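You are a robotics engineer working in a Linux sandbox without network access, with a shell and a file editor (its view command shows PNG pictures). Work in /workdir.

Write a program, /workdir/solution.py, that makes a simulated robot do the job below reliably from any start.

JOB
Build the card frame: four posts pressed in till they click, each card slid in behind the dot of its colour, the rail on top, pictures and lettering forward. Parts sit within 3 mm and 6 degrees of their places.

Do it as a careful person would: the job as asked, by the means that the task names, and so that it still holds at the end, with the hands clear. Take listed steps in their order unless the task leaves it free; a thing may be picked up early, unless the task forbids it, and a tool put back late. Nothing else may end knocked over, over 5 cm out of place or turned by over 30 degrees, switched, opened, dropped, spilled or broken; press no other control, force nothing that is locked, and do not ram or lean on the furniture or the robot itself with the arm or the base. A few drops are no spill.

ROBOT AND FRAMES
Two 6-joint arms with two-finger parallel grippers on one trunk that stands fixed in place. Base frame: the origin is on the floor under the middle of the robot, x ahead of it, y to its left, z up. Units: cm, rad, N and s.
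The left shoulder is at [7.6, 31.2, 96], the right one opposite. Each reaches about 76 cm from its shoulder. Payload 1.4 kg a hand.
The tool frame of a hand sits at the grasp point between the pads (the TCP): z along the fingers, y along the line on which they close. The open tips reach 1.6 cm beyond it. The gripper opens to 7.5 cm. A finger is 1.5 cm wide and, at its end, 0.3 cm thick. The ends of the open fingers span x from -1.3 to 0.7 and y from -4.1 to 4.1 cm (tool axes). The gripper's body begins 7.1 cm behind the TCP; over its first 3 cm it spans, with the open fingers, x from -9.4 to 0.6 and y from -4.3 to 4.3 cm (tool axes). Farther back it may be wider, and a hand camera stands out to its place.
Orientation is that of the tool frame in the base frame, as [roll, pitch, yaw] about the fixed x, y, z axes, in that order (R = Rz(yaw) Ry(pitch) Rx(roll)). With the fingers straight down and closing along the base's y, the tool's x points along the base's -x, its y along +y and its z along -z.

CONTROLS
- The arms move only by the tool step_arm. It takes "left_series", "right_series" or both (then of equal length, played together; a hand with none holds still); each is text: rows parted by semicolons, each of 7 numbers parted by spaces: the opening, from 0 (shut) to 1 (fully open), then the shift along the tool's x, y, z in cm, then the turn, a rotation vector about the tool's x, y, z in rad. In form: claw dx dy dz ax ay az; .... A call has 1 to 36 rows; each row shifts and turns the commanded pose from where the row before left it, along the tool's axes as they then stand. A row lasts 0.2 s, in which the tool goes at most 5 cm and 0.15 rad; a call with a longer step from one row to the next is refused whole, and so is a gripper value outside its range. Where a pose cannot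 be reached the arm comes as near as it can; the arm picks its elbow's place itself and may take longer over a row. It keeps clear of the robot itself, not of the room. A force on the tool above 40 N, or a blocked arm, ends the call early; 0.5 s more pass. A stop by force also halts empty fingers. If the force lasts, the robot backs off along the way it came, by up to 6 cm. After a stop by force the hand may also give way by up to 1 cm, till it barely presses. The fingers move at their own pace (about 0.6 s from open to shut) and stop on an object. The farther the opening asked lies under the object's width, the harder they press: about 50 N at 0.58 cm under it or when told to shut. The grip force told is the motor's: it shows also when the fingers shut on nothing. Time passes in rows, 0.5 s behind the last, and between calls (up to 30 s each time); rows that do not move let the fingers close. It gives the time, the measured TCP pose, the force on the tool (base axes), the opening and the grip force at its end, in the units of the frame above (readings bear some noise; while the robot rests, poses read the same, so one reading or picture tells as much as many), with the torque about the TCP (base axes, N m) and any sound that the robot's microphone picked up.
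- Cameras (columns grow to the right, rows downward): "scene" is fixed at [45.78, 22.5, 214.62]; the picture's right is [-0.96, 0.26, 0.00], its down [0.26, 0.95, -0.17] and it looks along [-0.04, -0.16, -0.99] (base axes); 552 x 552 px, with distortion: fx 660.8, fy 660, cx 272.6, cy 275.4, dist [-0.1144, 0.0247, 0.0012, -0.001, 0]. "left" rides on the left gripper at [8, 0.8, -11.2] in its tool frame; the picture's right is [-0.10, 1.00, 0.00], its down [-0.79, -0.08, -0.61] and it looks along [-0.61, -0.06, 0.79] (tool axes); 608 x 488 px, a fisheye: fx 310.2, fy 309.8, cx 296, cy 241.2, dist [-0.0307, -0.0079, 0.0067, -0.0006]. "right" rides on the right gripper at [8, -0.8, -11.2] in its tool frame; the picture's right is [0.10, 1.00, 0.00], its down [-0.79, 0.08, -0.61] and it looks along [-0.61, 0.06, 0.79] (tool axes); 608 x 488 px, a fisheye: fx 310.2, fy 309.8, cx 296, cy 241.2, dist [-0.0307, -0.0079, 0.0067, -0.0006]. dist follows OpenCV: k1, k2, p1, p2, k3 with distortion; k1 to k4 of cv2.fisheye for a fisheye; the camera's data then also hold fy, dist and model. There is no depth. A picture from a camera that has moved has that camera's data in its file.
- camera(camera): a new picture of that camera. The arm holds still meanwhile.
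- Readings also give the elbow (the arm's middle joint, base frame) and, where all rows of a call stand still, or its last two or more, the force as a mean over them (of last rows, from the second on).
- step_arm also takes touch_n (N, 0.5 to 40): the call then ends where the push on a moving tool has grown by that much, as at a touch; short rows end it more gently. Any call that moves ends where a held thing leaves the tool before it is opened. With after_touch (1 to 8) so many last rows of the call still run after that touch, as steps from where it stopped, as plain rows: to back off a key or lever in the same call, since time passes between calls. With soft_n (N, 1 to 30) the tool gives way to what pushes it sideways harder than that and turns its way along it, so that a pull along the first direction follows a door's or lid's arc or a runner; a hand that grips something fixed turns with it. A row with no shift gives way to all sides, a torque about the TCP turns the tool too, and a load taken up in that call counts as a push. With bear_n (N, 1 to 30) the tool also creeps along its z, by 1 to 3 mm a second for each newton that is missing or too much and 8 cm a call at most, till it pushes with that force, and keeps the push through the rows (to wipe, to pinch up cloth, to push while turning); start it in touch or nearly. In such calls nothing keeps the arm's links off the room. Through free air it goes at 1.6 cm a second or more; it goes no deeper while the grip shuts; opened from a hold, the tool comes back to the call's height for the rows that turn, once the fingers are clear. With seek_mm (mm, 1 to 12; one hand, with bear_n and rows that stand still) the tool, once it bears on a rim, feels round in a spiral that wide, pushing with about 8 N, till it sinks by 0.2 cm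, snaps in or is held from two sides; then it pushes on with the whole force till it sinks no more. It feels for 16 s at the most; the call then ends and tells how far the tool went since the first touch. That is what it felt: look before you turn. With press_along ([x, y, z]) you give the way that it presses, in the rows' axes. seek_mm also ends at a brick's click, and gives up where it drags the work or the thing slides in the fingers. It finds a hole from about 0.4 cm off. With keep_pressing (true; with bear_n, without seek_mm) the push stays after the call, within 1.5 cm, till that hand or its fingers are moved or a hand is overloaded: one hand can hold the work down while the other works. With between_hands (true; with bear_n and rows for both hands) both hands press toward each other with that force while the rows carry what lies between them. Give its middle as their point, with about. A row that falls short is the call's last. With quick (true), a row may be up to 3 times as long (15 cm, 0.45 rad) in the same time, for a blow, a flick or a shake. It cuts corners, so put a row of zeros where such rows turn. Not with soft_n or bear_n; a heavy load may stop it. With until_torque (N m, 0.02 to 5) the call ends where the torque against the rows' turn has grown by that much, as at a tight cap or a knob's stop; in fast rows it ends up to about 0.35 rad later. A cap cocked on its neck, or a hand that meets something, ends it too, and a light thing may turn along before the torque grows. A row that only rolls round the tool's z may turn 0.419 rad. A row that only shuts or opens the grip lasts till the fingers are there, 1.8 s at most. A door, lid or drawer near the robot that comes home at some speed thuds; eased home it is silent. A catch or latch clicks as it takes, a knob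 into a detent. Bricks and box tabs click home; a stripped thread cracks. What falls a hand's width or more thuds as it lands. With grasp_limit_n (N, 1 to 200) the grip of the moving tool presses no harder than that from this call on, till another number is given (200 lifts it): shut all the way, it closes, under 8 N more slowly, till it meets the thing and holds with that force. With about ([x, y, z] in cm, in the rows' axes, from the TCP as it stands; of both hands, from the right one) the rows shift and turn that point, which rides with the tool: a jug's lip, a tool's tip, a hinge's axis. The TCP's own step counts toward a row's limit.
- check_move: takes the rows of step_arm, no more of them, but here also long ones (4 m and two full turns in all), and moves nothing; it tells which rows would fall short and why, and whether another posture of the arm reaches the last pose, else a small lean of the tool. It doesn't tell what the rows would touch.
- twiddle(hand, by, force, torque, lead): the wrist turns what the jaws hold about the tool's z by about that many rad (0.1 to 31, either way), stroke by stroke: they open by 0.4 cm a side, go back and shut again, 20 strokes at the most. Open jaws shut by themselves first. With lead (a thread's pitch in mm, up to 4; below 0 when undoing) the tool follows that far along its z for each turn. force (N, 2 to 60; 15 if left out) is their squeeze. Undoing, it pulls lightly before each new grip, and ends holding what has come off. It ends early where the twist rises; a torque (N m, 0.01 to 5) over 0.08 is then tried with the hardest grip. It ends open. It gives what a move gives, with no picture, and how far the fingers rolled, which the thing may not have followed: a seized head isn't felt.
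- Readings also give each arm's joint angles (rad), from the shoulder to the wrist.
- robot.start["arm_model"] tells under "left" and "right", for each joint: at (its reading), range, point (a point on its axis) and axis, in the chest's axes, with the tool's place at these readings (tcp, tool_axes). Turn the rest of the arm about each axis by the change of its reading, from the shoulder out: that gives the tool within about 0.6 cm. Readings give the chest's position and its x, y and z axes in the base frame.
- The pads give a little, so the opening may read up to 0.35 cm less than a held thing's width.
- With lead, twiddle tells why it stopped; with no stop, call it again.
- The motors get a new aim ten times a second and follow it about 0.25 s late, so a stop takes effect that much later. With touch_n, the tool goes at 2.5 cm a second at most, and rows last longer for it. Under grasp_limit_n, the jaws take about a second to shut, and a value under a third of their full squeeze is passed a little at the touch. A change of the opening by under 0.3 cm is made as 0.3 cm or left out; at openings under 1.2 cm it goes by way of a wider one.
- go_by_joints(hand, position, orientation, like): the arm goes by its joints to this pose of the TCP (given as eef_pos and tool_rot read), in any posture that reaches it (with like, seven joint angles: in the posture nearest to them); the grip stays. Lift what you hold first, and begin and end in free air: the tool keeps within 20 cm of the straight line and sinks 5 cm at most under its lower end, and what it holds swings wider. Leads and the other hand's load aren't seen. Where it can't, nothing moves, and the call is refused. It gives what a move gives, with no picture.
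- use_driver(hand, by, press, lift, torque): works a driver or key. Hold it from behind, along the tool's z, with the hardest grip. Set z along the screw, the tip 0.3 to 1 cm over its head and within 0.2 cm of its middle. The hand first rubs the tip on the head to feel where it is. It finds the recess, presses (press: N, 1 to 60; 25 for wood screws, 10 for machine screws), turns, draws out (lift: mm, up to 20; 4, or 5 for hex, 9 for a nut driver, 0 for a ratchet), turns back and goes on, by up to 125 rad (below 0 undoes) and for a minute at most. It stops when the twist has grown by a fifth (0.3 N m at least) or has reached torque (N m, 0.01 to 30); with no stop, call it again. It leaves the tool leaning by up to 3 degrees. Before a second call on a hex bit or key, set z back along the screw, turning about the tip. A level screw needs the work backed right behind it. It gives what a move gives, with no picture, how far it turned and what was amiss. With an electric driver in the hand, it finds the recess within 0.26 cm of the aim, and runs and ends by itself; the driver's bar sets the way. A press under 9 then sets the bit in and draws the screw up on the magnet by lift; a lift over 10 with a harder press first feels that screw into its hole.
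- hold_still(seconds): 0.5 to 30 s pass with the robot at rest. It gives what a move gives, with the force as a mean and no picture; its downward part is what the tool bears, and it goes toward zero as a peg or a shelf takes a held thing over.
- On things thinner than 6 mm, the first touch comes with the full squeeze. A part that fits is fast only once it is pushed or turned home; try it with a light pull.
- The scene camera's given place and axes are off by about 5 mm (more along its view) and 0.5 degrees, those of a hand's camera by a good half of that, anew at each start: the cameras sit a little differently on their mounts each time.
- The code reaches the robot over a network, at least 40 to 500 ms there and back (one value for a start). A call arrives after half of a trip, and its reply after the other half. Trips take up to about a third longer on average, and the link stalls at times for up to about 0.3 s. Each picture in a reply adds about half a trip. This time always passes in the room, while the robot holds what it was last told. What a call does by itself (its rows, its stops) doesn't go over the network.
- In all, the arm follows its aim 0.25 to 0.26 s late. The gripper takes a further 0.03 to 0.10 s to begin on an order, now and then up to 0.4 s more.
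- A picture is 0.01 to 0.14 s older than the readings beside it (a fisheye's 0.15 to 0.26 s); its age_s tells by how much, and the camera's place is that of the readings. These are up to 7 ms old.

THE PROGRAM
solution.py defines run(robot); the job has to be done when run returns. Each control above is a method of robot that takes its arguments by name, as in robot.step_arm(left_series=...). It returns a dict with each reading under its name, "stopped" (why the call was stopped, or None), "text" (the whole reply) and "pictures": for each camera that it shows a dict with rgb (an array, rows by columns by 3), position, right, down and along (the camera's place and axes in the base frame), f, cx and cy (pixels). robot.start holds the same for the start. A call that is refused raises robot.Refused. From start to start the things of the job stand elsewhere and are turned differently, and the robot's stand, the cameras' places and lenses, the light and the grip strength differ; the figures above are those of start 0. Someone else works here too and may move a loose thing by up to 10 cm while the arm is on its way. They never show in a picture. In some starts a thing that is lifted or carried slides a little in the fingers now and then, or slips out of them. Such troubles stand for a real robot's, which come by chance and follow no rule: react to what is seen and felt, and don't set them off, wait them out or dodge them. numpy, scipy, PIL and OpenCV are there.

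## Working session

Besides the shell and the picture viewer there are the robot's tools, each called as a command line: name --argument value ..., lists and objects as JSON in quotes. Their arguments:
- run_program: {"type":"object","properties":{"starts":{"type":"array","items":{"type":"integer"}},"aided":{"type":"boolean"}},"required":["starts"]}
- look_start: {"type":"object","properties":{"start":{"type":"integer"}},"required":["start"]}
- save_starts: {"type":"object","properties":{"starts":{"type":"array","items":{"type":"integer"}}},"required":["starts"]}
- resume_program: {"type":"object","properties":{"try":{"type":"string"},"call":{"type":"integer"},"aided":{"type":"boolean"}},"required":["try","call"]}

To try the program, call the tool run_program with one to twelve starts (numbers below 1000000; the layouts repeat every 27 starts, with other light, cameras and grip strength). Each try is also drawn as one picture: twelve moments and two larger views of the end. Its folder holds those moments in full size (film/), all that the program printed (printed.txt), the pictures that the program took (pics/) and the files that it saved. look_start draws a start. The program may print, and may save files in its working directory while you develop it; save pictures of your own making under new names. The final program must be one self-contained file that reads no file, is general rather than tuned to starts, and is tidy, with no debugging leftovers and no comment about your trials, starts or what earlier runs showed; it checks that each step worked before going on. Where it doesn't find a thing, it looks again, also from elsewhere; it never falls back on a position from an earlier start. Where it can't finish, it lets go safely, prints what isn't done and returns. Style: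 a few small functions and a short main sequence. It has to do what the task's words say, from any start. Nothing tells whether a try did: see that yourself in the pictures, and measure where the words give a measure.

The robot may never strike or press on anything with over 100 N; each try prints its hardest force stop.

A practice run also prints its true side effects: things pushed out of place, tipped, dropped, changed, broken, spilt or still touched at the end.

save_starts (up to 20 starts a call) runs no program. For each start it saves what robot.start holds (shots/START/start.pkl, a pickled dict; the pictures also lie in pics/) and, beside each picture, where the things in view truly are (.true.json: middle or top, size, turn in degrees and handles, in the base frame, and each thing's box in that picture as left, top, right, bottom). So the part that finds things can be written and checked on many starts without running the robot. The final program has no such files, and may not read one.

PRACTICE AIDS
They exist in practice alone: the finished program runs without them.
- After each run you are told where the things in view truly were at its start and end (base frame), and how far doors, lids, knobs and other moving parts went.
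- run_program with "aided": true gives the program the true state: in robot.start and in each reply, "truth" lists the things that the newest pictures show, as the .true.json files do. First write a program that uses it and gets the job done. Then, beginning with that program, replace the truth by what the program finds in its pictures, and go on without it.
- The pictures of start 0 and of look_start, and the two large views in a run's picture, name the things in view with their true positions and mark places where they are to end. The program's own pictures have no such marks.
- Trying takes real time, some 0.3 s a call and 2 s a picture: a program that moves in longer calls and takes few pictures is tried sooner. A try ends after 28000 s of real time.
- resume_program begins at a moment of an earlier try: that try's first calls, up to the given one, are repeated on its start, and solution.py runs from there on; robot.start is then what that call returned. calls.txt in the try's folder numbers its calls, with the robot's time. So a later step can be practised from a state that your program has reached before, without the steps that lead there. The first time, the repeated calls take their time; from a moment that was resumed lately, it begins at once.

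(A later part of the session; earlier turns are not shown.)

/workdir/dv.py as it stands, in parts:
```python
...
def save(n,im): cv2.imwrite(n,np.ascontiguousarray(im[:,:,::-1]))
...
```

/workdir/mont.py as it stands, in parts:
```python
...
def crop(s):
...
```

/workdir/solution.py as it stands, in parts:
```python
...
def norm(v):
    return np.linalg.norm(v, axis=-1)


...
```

View /workdir/end_057.png

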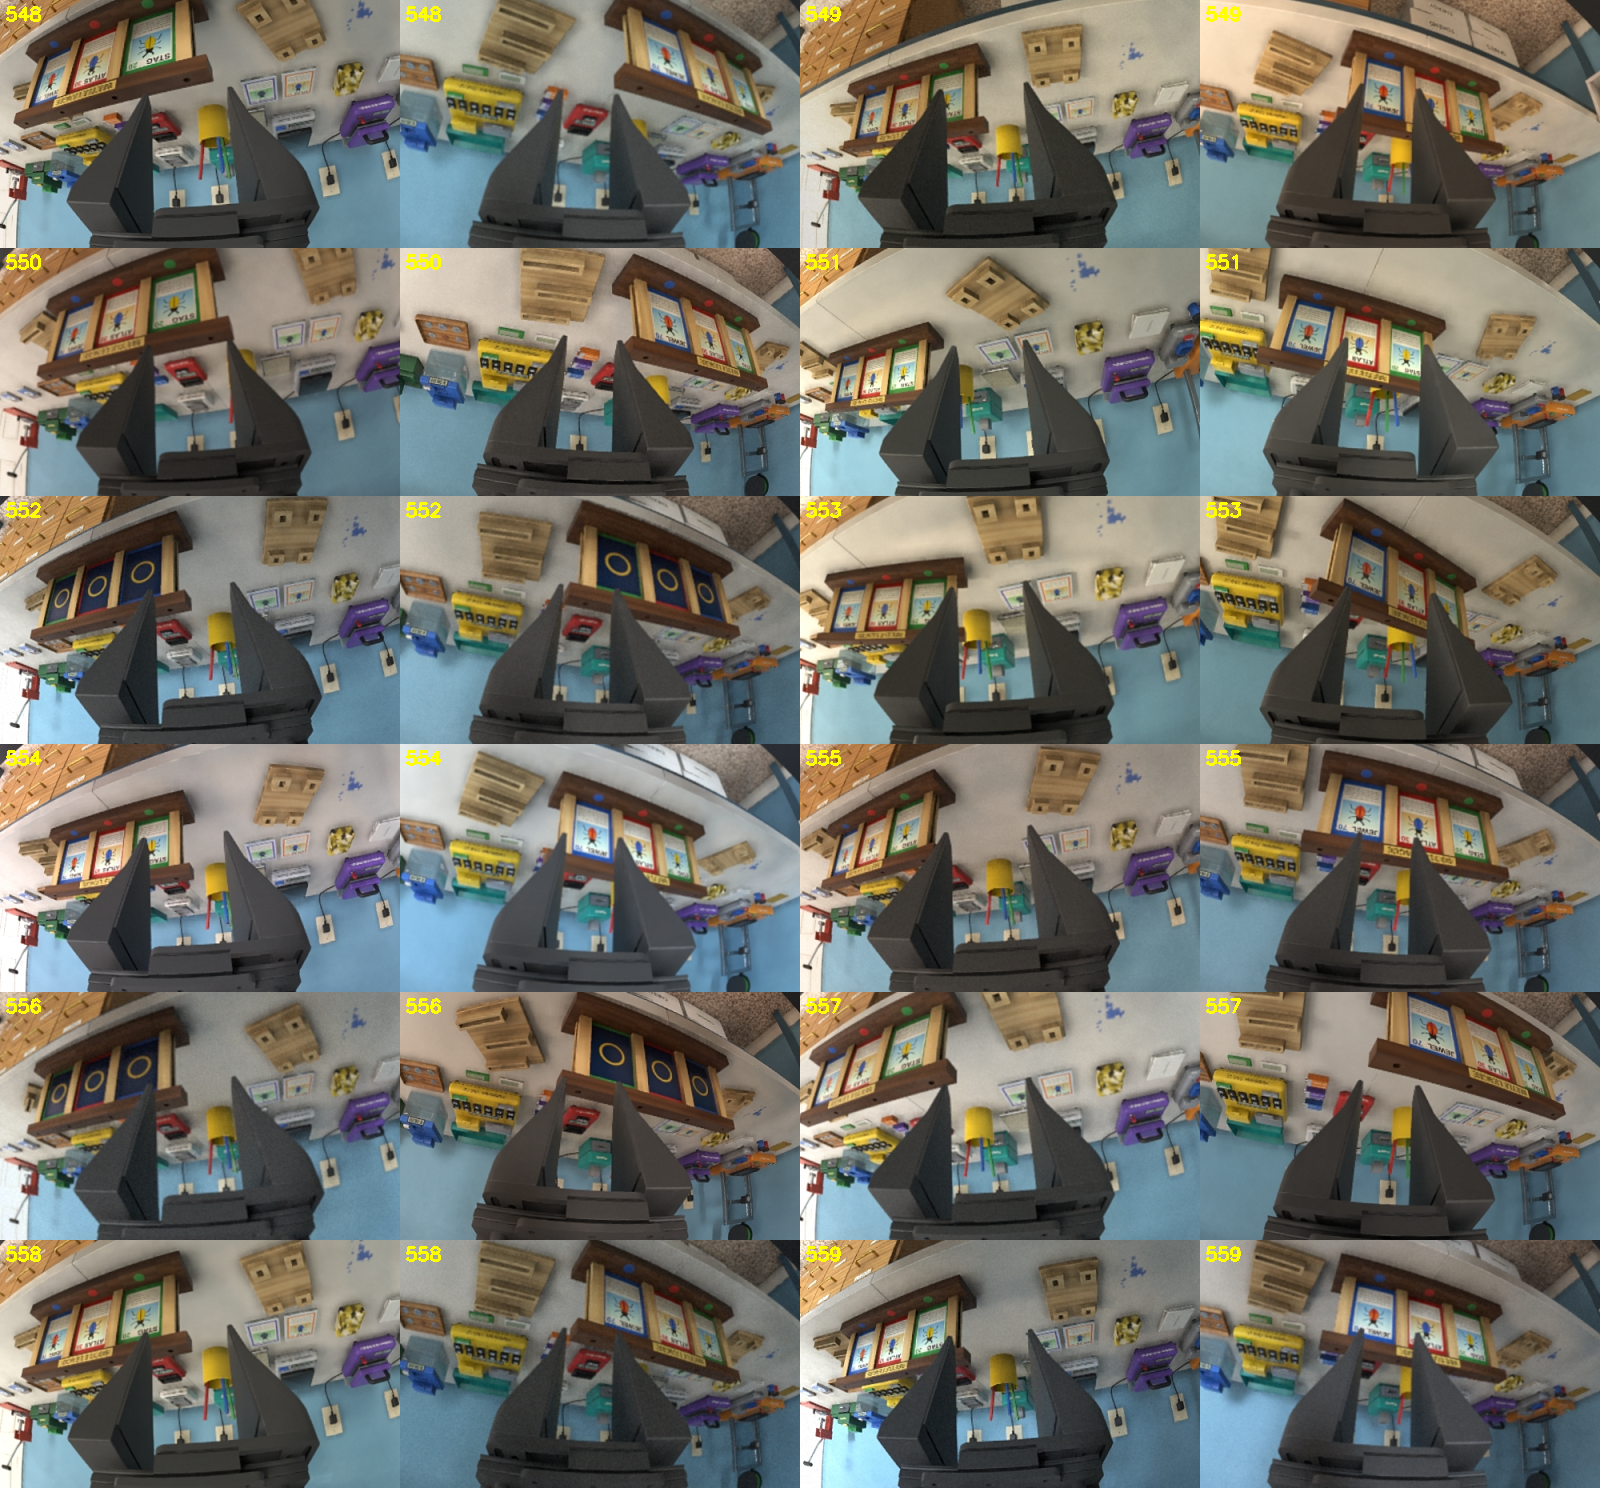

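View /workdir/runs/057_start552/film.png

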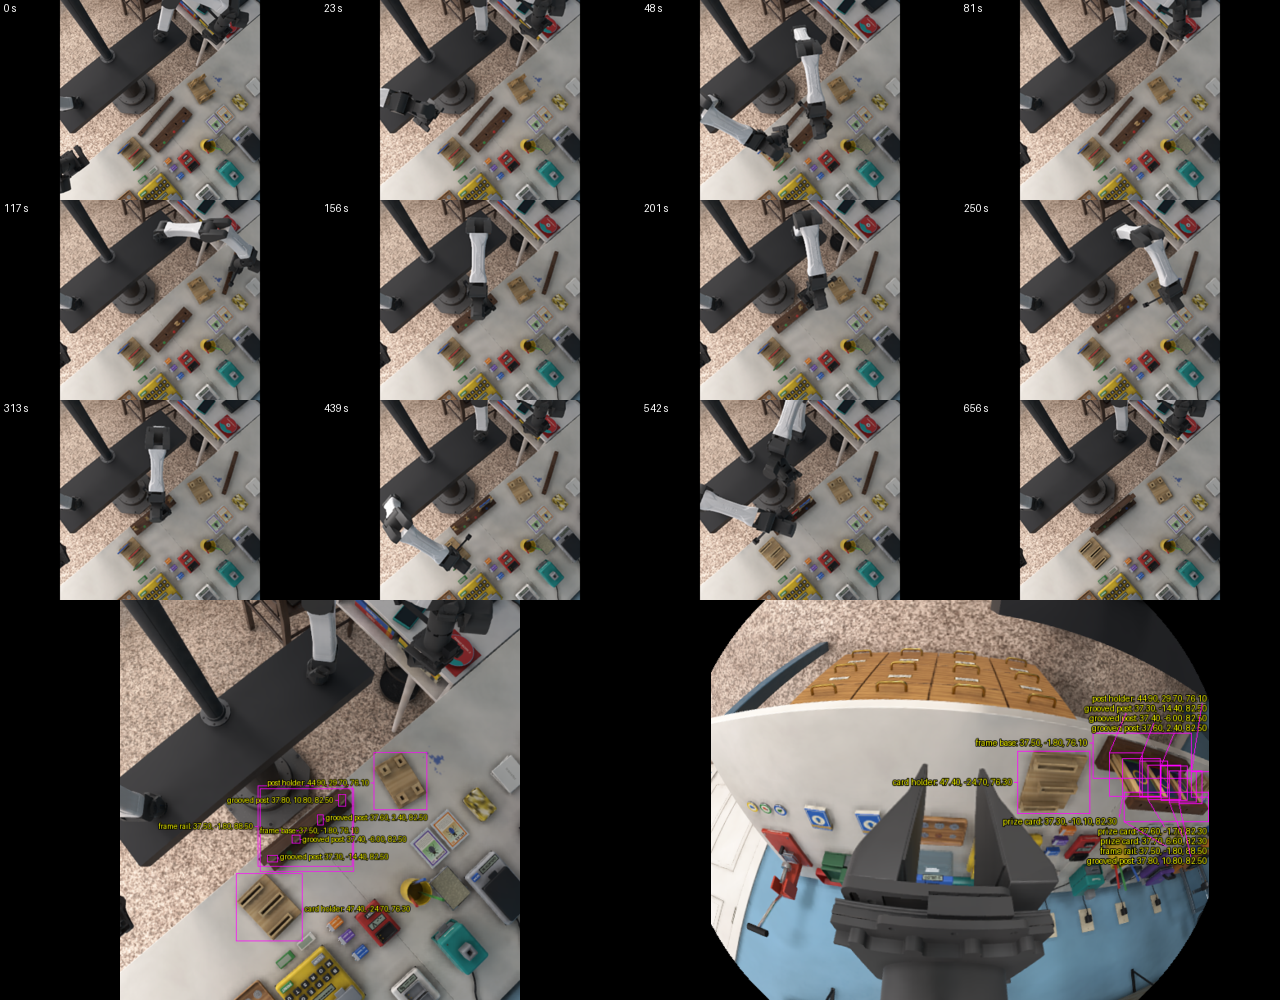

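View /workdir/runs/057_start556/film.png

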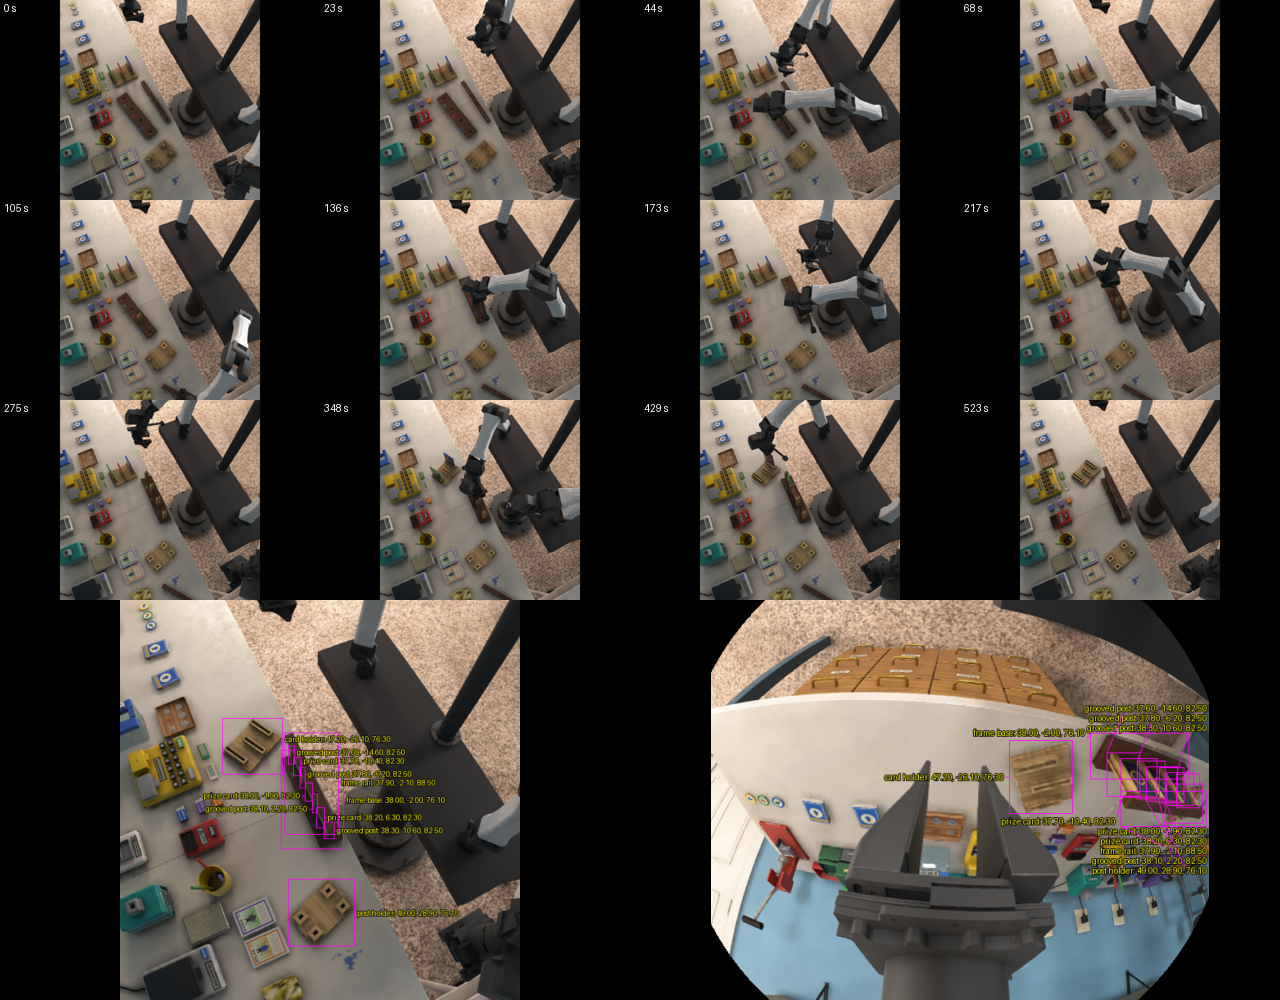

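View /workdir/runs/057_start548/film.png

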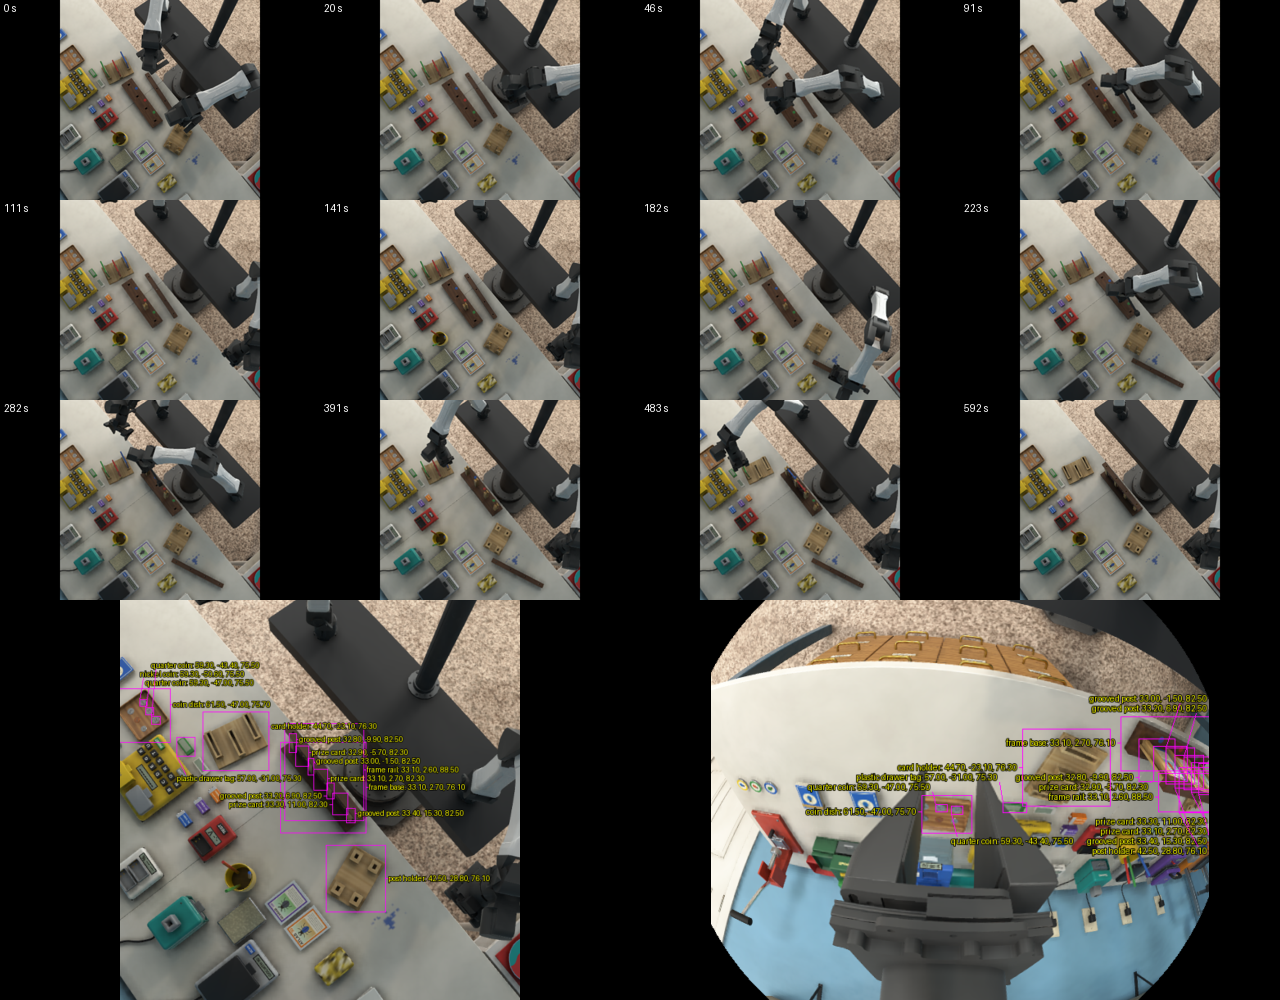

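```bash
cd /workdir && grep -n -i -E "left the tool|passed its limit|click|thud" runs/057_start548/calls.txt | cut -c1-260; head -5 runs/057_start548/calls.txt | cut -c1-300; ls runs/057_start548/film
```

```text
1 0.9 s step_arm
2 1.8 s step_arm
3 3.9 s step_arm
4 6.8 s step_arm
5 7.0 s camera
00_0s.png
01_20s.png
02_46s.png
03_91s.png
04_111s.png
05_141s.png
06_182s.png
07_223s.png
08_282s.png
09_391s.png
10_483s.png
11_592s.png
```

```bash
cd /workdir && cat > /tmp/meas.py <<'EOF'
import numpy as np
T = {
548: ((33.1,2.7,-91),[(33.3,11.0),(33.1,2.7),(32.9,-5.7)],(33.1,2.6),[(33.2,6.9),(32.8,-9.9),(33.4,15.3),(33.0,-1.5)]),
549: ((43.3,-4.6,-92),[(43.7,3.8),(43.4,-4.7),(43.0,-13.0)],(43.3,-4.6),[(43.5,-.4),(43.1,-8.8),(43.9,8.0),(42.8,-17.2)]),
550: ((34.4,3.0,-92),[(34.7,11.3),(34.4,2.9),(34.1,-5.5)],(34.4,2.9),[(34.0,-9.6),(34.8,15.6),(34.3,-1.2),(34.6,7.2)]),
551: ((47.4,-16.2,-93),[(47.9,-7.9),(47.4,-16.2),(46.9,-24.5)],(47.4,-16.2),[(47.2,-20.4),(48.1,-3.6),(47.6,-12.0),(46.7,-28.7)]),
552: ((37.5,-1.8,89),[(37.3,-10.1),(37.6,-1.7),(37.7,6.6)],(37.5,-1.8),[(37.6,2.4),(37.4,-6.0),(37.8,10.8),(37.3,-14.4)]),
553: ((43.0,-8.8,-107),[(45.5,-.9),(43.0,-8.9),(40.5,-16.8)],(43.0,-8.8),[(44.2,-4.8),(39.2,-20.8),(41.7,-12.8),(46.8,3.2)]),
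554: ((42.3,-2.9,-94),[(42.9,5.6),(42.4,-3.0),(41.8,-11.3)],(42.3,-2.9),[(41.5,-15.5),(43.2,9.7),(42.1,-7.1),(42.6,1.3)]),
555: ((39.3,-8.3,-87),[(38.9,.1),(39.3,-8.3),(39.8,-16.6)],(39.3,-8.3),[(40.0,-20.9),(39.5,-12.5),(39.1,-4.1),(38.6,4.3)]),
556: ((38.0,-2.0,88),[(37.7,-10.4),(38.0,-1.9),(38.2,6.3)],(37.9,-2.1),[(38.3,10.6),(37.8,-6.2),(38.1,2.2),(37.6,-14.6)]),
557: ((31.6,-3.8,-91),[(31.9,4.5),(31.6,-3.7),(31.4,-12.3)],(31.6,-3.8),[(31.3,-16.4),(31.7,.4),(31.5,-8.0),(31.9,8.8)]),
558: ((36.4,-1.5,-94),[(37.0,6.7),(36.4,-1.5),(35.8,-10.0)],(36.3,-1.6),[(36.7,2.6),(36.1,-5.7),(37.4,11.0),(35.4,-14.1)]),
559: ((42.6,-6.8,-89),[(42.5,1.5),(42.7,-6.9),(42.7,-15.2)],(42.7,-6.9),[(42.7,-11.0),(42.8,-19.4),(42.5,5.8),(42.6,-2.6)]),
}
for s,(b,c,r,p) in T.items():
    a=np.radians(b[2]); u=np.array([np.cos(a),np.sin(a)]); o=np.array(b[:2])
    e=lambda q,pl: min(np.linalg.norm(np.array(q)-o-u*k) for k in pl)*10
    print(s,"cards %.1f rail %.1f posts %.1f mm"%(max(e(q,(-8.4,0,8.4)) for q in c), e(r,(0,)), max(e(q,(-12.6,-4.2,4.2,12.6)) for q in p)))
EOF
python3 /tmp/meas.py
python3 - <<'EOF'
from PIL import Image
import glob
a=Image.open(sorted(glob.glob('/workdir/runs/057_start552/film/*'))[0]).convert('RGB')
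b=Image.open(sorted(glob.glob('/workdir/runs/057_start556/film/*'))[0]).convert('RGB')
k=a.size[0]/200
ca=a.crop([int(v*k) for v in (55,75,160,180)]).resize((700,700),Image.LANCZOS)
cb=b.crop([int(v*k) for v in (25,50,145,170)]).resize((700,700),Image.LANCZOS)
m=Image.new('RGB',(1400,700)); m.paste(ca,(0,0)); m.paste(cb,(700,0)); m.save('/workdir/dots_057.png')
EOF
md5sum solution.py runs/057_start548/solution.py; grep -n -E "open\(|pickle|truth|DEV|imwrite|\.save\(" solution.py; grep -n -E "^(import|from) " solution.py; tail -50 solution.py
```

```text
548 cards 1.1 rail 1.0 posts 0.8 mm
549 cards 1.4 rail 0.0 posts 1.6 mm
550 cards 1.1 rail 1.0 posts 0.5 mm
551 cards 1.1 rail 0.0 posts 0.9 mm
552 cards 1.4 rail 0.0 posts 0.8 mm
553 cards 1.4 rail 0.0 posts 1.3 mm
554 cards 1.4 rail 0.0 posts 0.9 mm
555 cards 1.1 rail 0.0 posts 0.4 mm
556 cards 1.3 rail 1.4 posts 1.4 mm
557 cards 1.8 rail 0.0 posts 0.8 mm
558 cards 1.8 rail 1.4 posts 1.4 mm
559 cards 1.4 rail 1.4 posts 1.2 mm
cecb7e51f98f50f240a2f19af8ce24ca  solution.py
cecb7e51f98f50f240a2f19af8ce24ca  runs/057_start548/solution.py
8:import collections
9:import itertools
11:import cv2
12:import numpy as np
13:from scipy.spatial import ConvexHull
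14:from scipy.spatial.transform import Rotation
        if not arm.load and arm.opening < 2:
            arm.grip(arm.width + PLAY)
        ups = raised(arm.hand.world, np.arange(16.0))
        free = clearance(ups, outline_of(arm), [t for t in bench.things if t is not arm.load]) > 1.5
        height = (free | (arm.room(raised(ups, 1)) < 2)).argmax()
        arm.move(ups[max(height, 4 * (not arm.load and arm.hand.world[2, 3] < TABLE + 15))], 1.5)


def build(bench):
    """Carry on with the job from whatever state things are in, look the frame over, and take the hands away."""
    withdraw(bench)
    take_stock(bench)
    while bench.open_stages():
        fit_next(bench, bench.open_stages()[0])
    for spot in LOOKOUTS[:2]:
        bench.lookout(spot, *bench.placed())
    bench.park(*bench.arms)


def give_up(bench):
    """Return what is held, or else lower it where it is; take the hands away, and tell what is not done."""
    def attempt(step, *arguments, **options):
        try:
            step(*arguments, **options)
        except (Setback, bench.robot.Refused) as trouble:
            print("While leaving:", trouble)

    attempt(withdraw, bench)
    if bench.way:
        attempt(put_back, bench)
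        attempt(withdraw, bench)
    if way := bench.way:
        attempt(way.arm.move, lowered(way.part, way.part.world) @ inverse(way.part.local), touch_n=15)
        attempt(let_go, bench, way)
    attempt(bench.park, *bench.arms)
    left = [task.name for stage in bench.open_stages() for task in stage]
    print("Not done:", ", ".join(left) or ("the last look at the frame" if bench.stages else "the whole frame"))


def run(robot):
    bench = Bench(robot)
    for _ in range(25):
        try:
            return build(bench)
        except (Setback, robot.Refused) as trouble:
            print("Setback:", trouble)
            bench.setbacks += 1
            if bench.setbacks > 7:
                break
    give_up(bench)
```

View /workdir/dots_057.png

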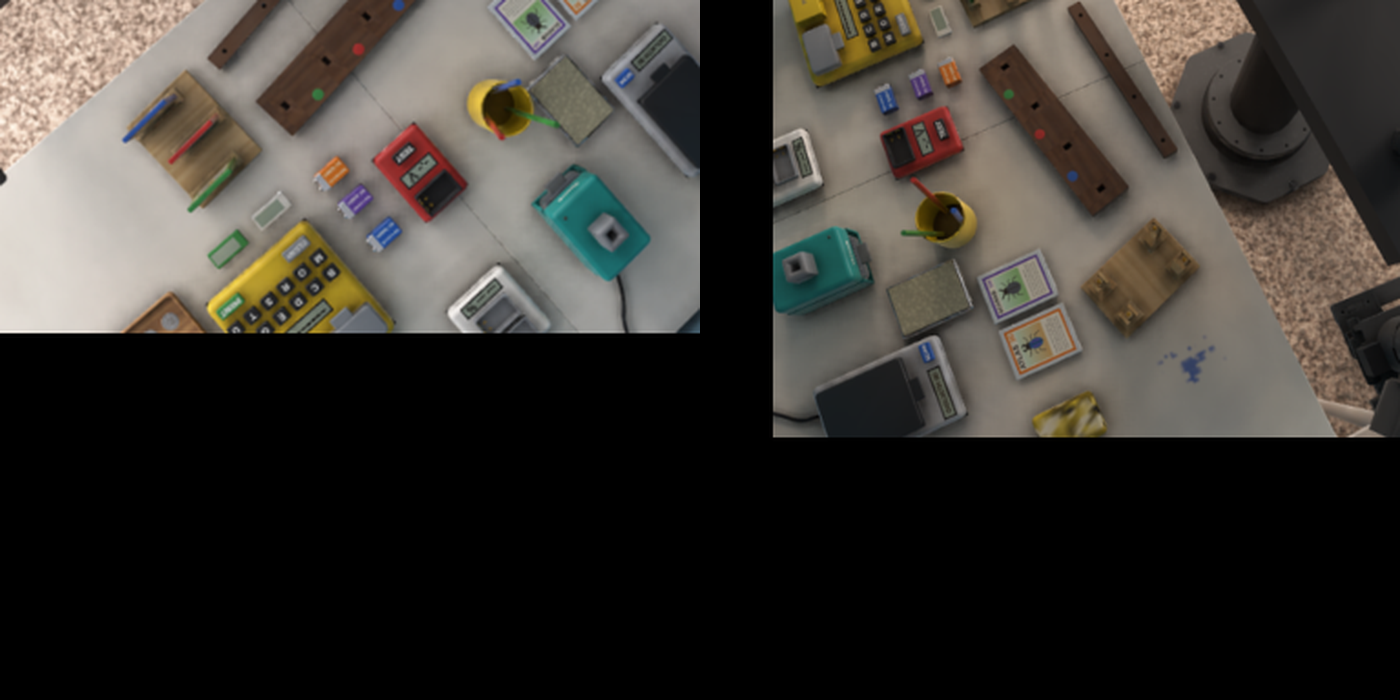

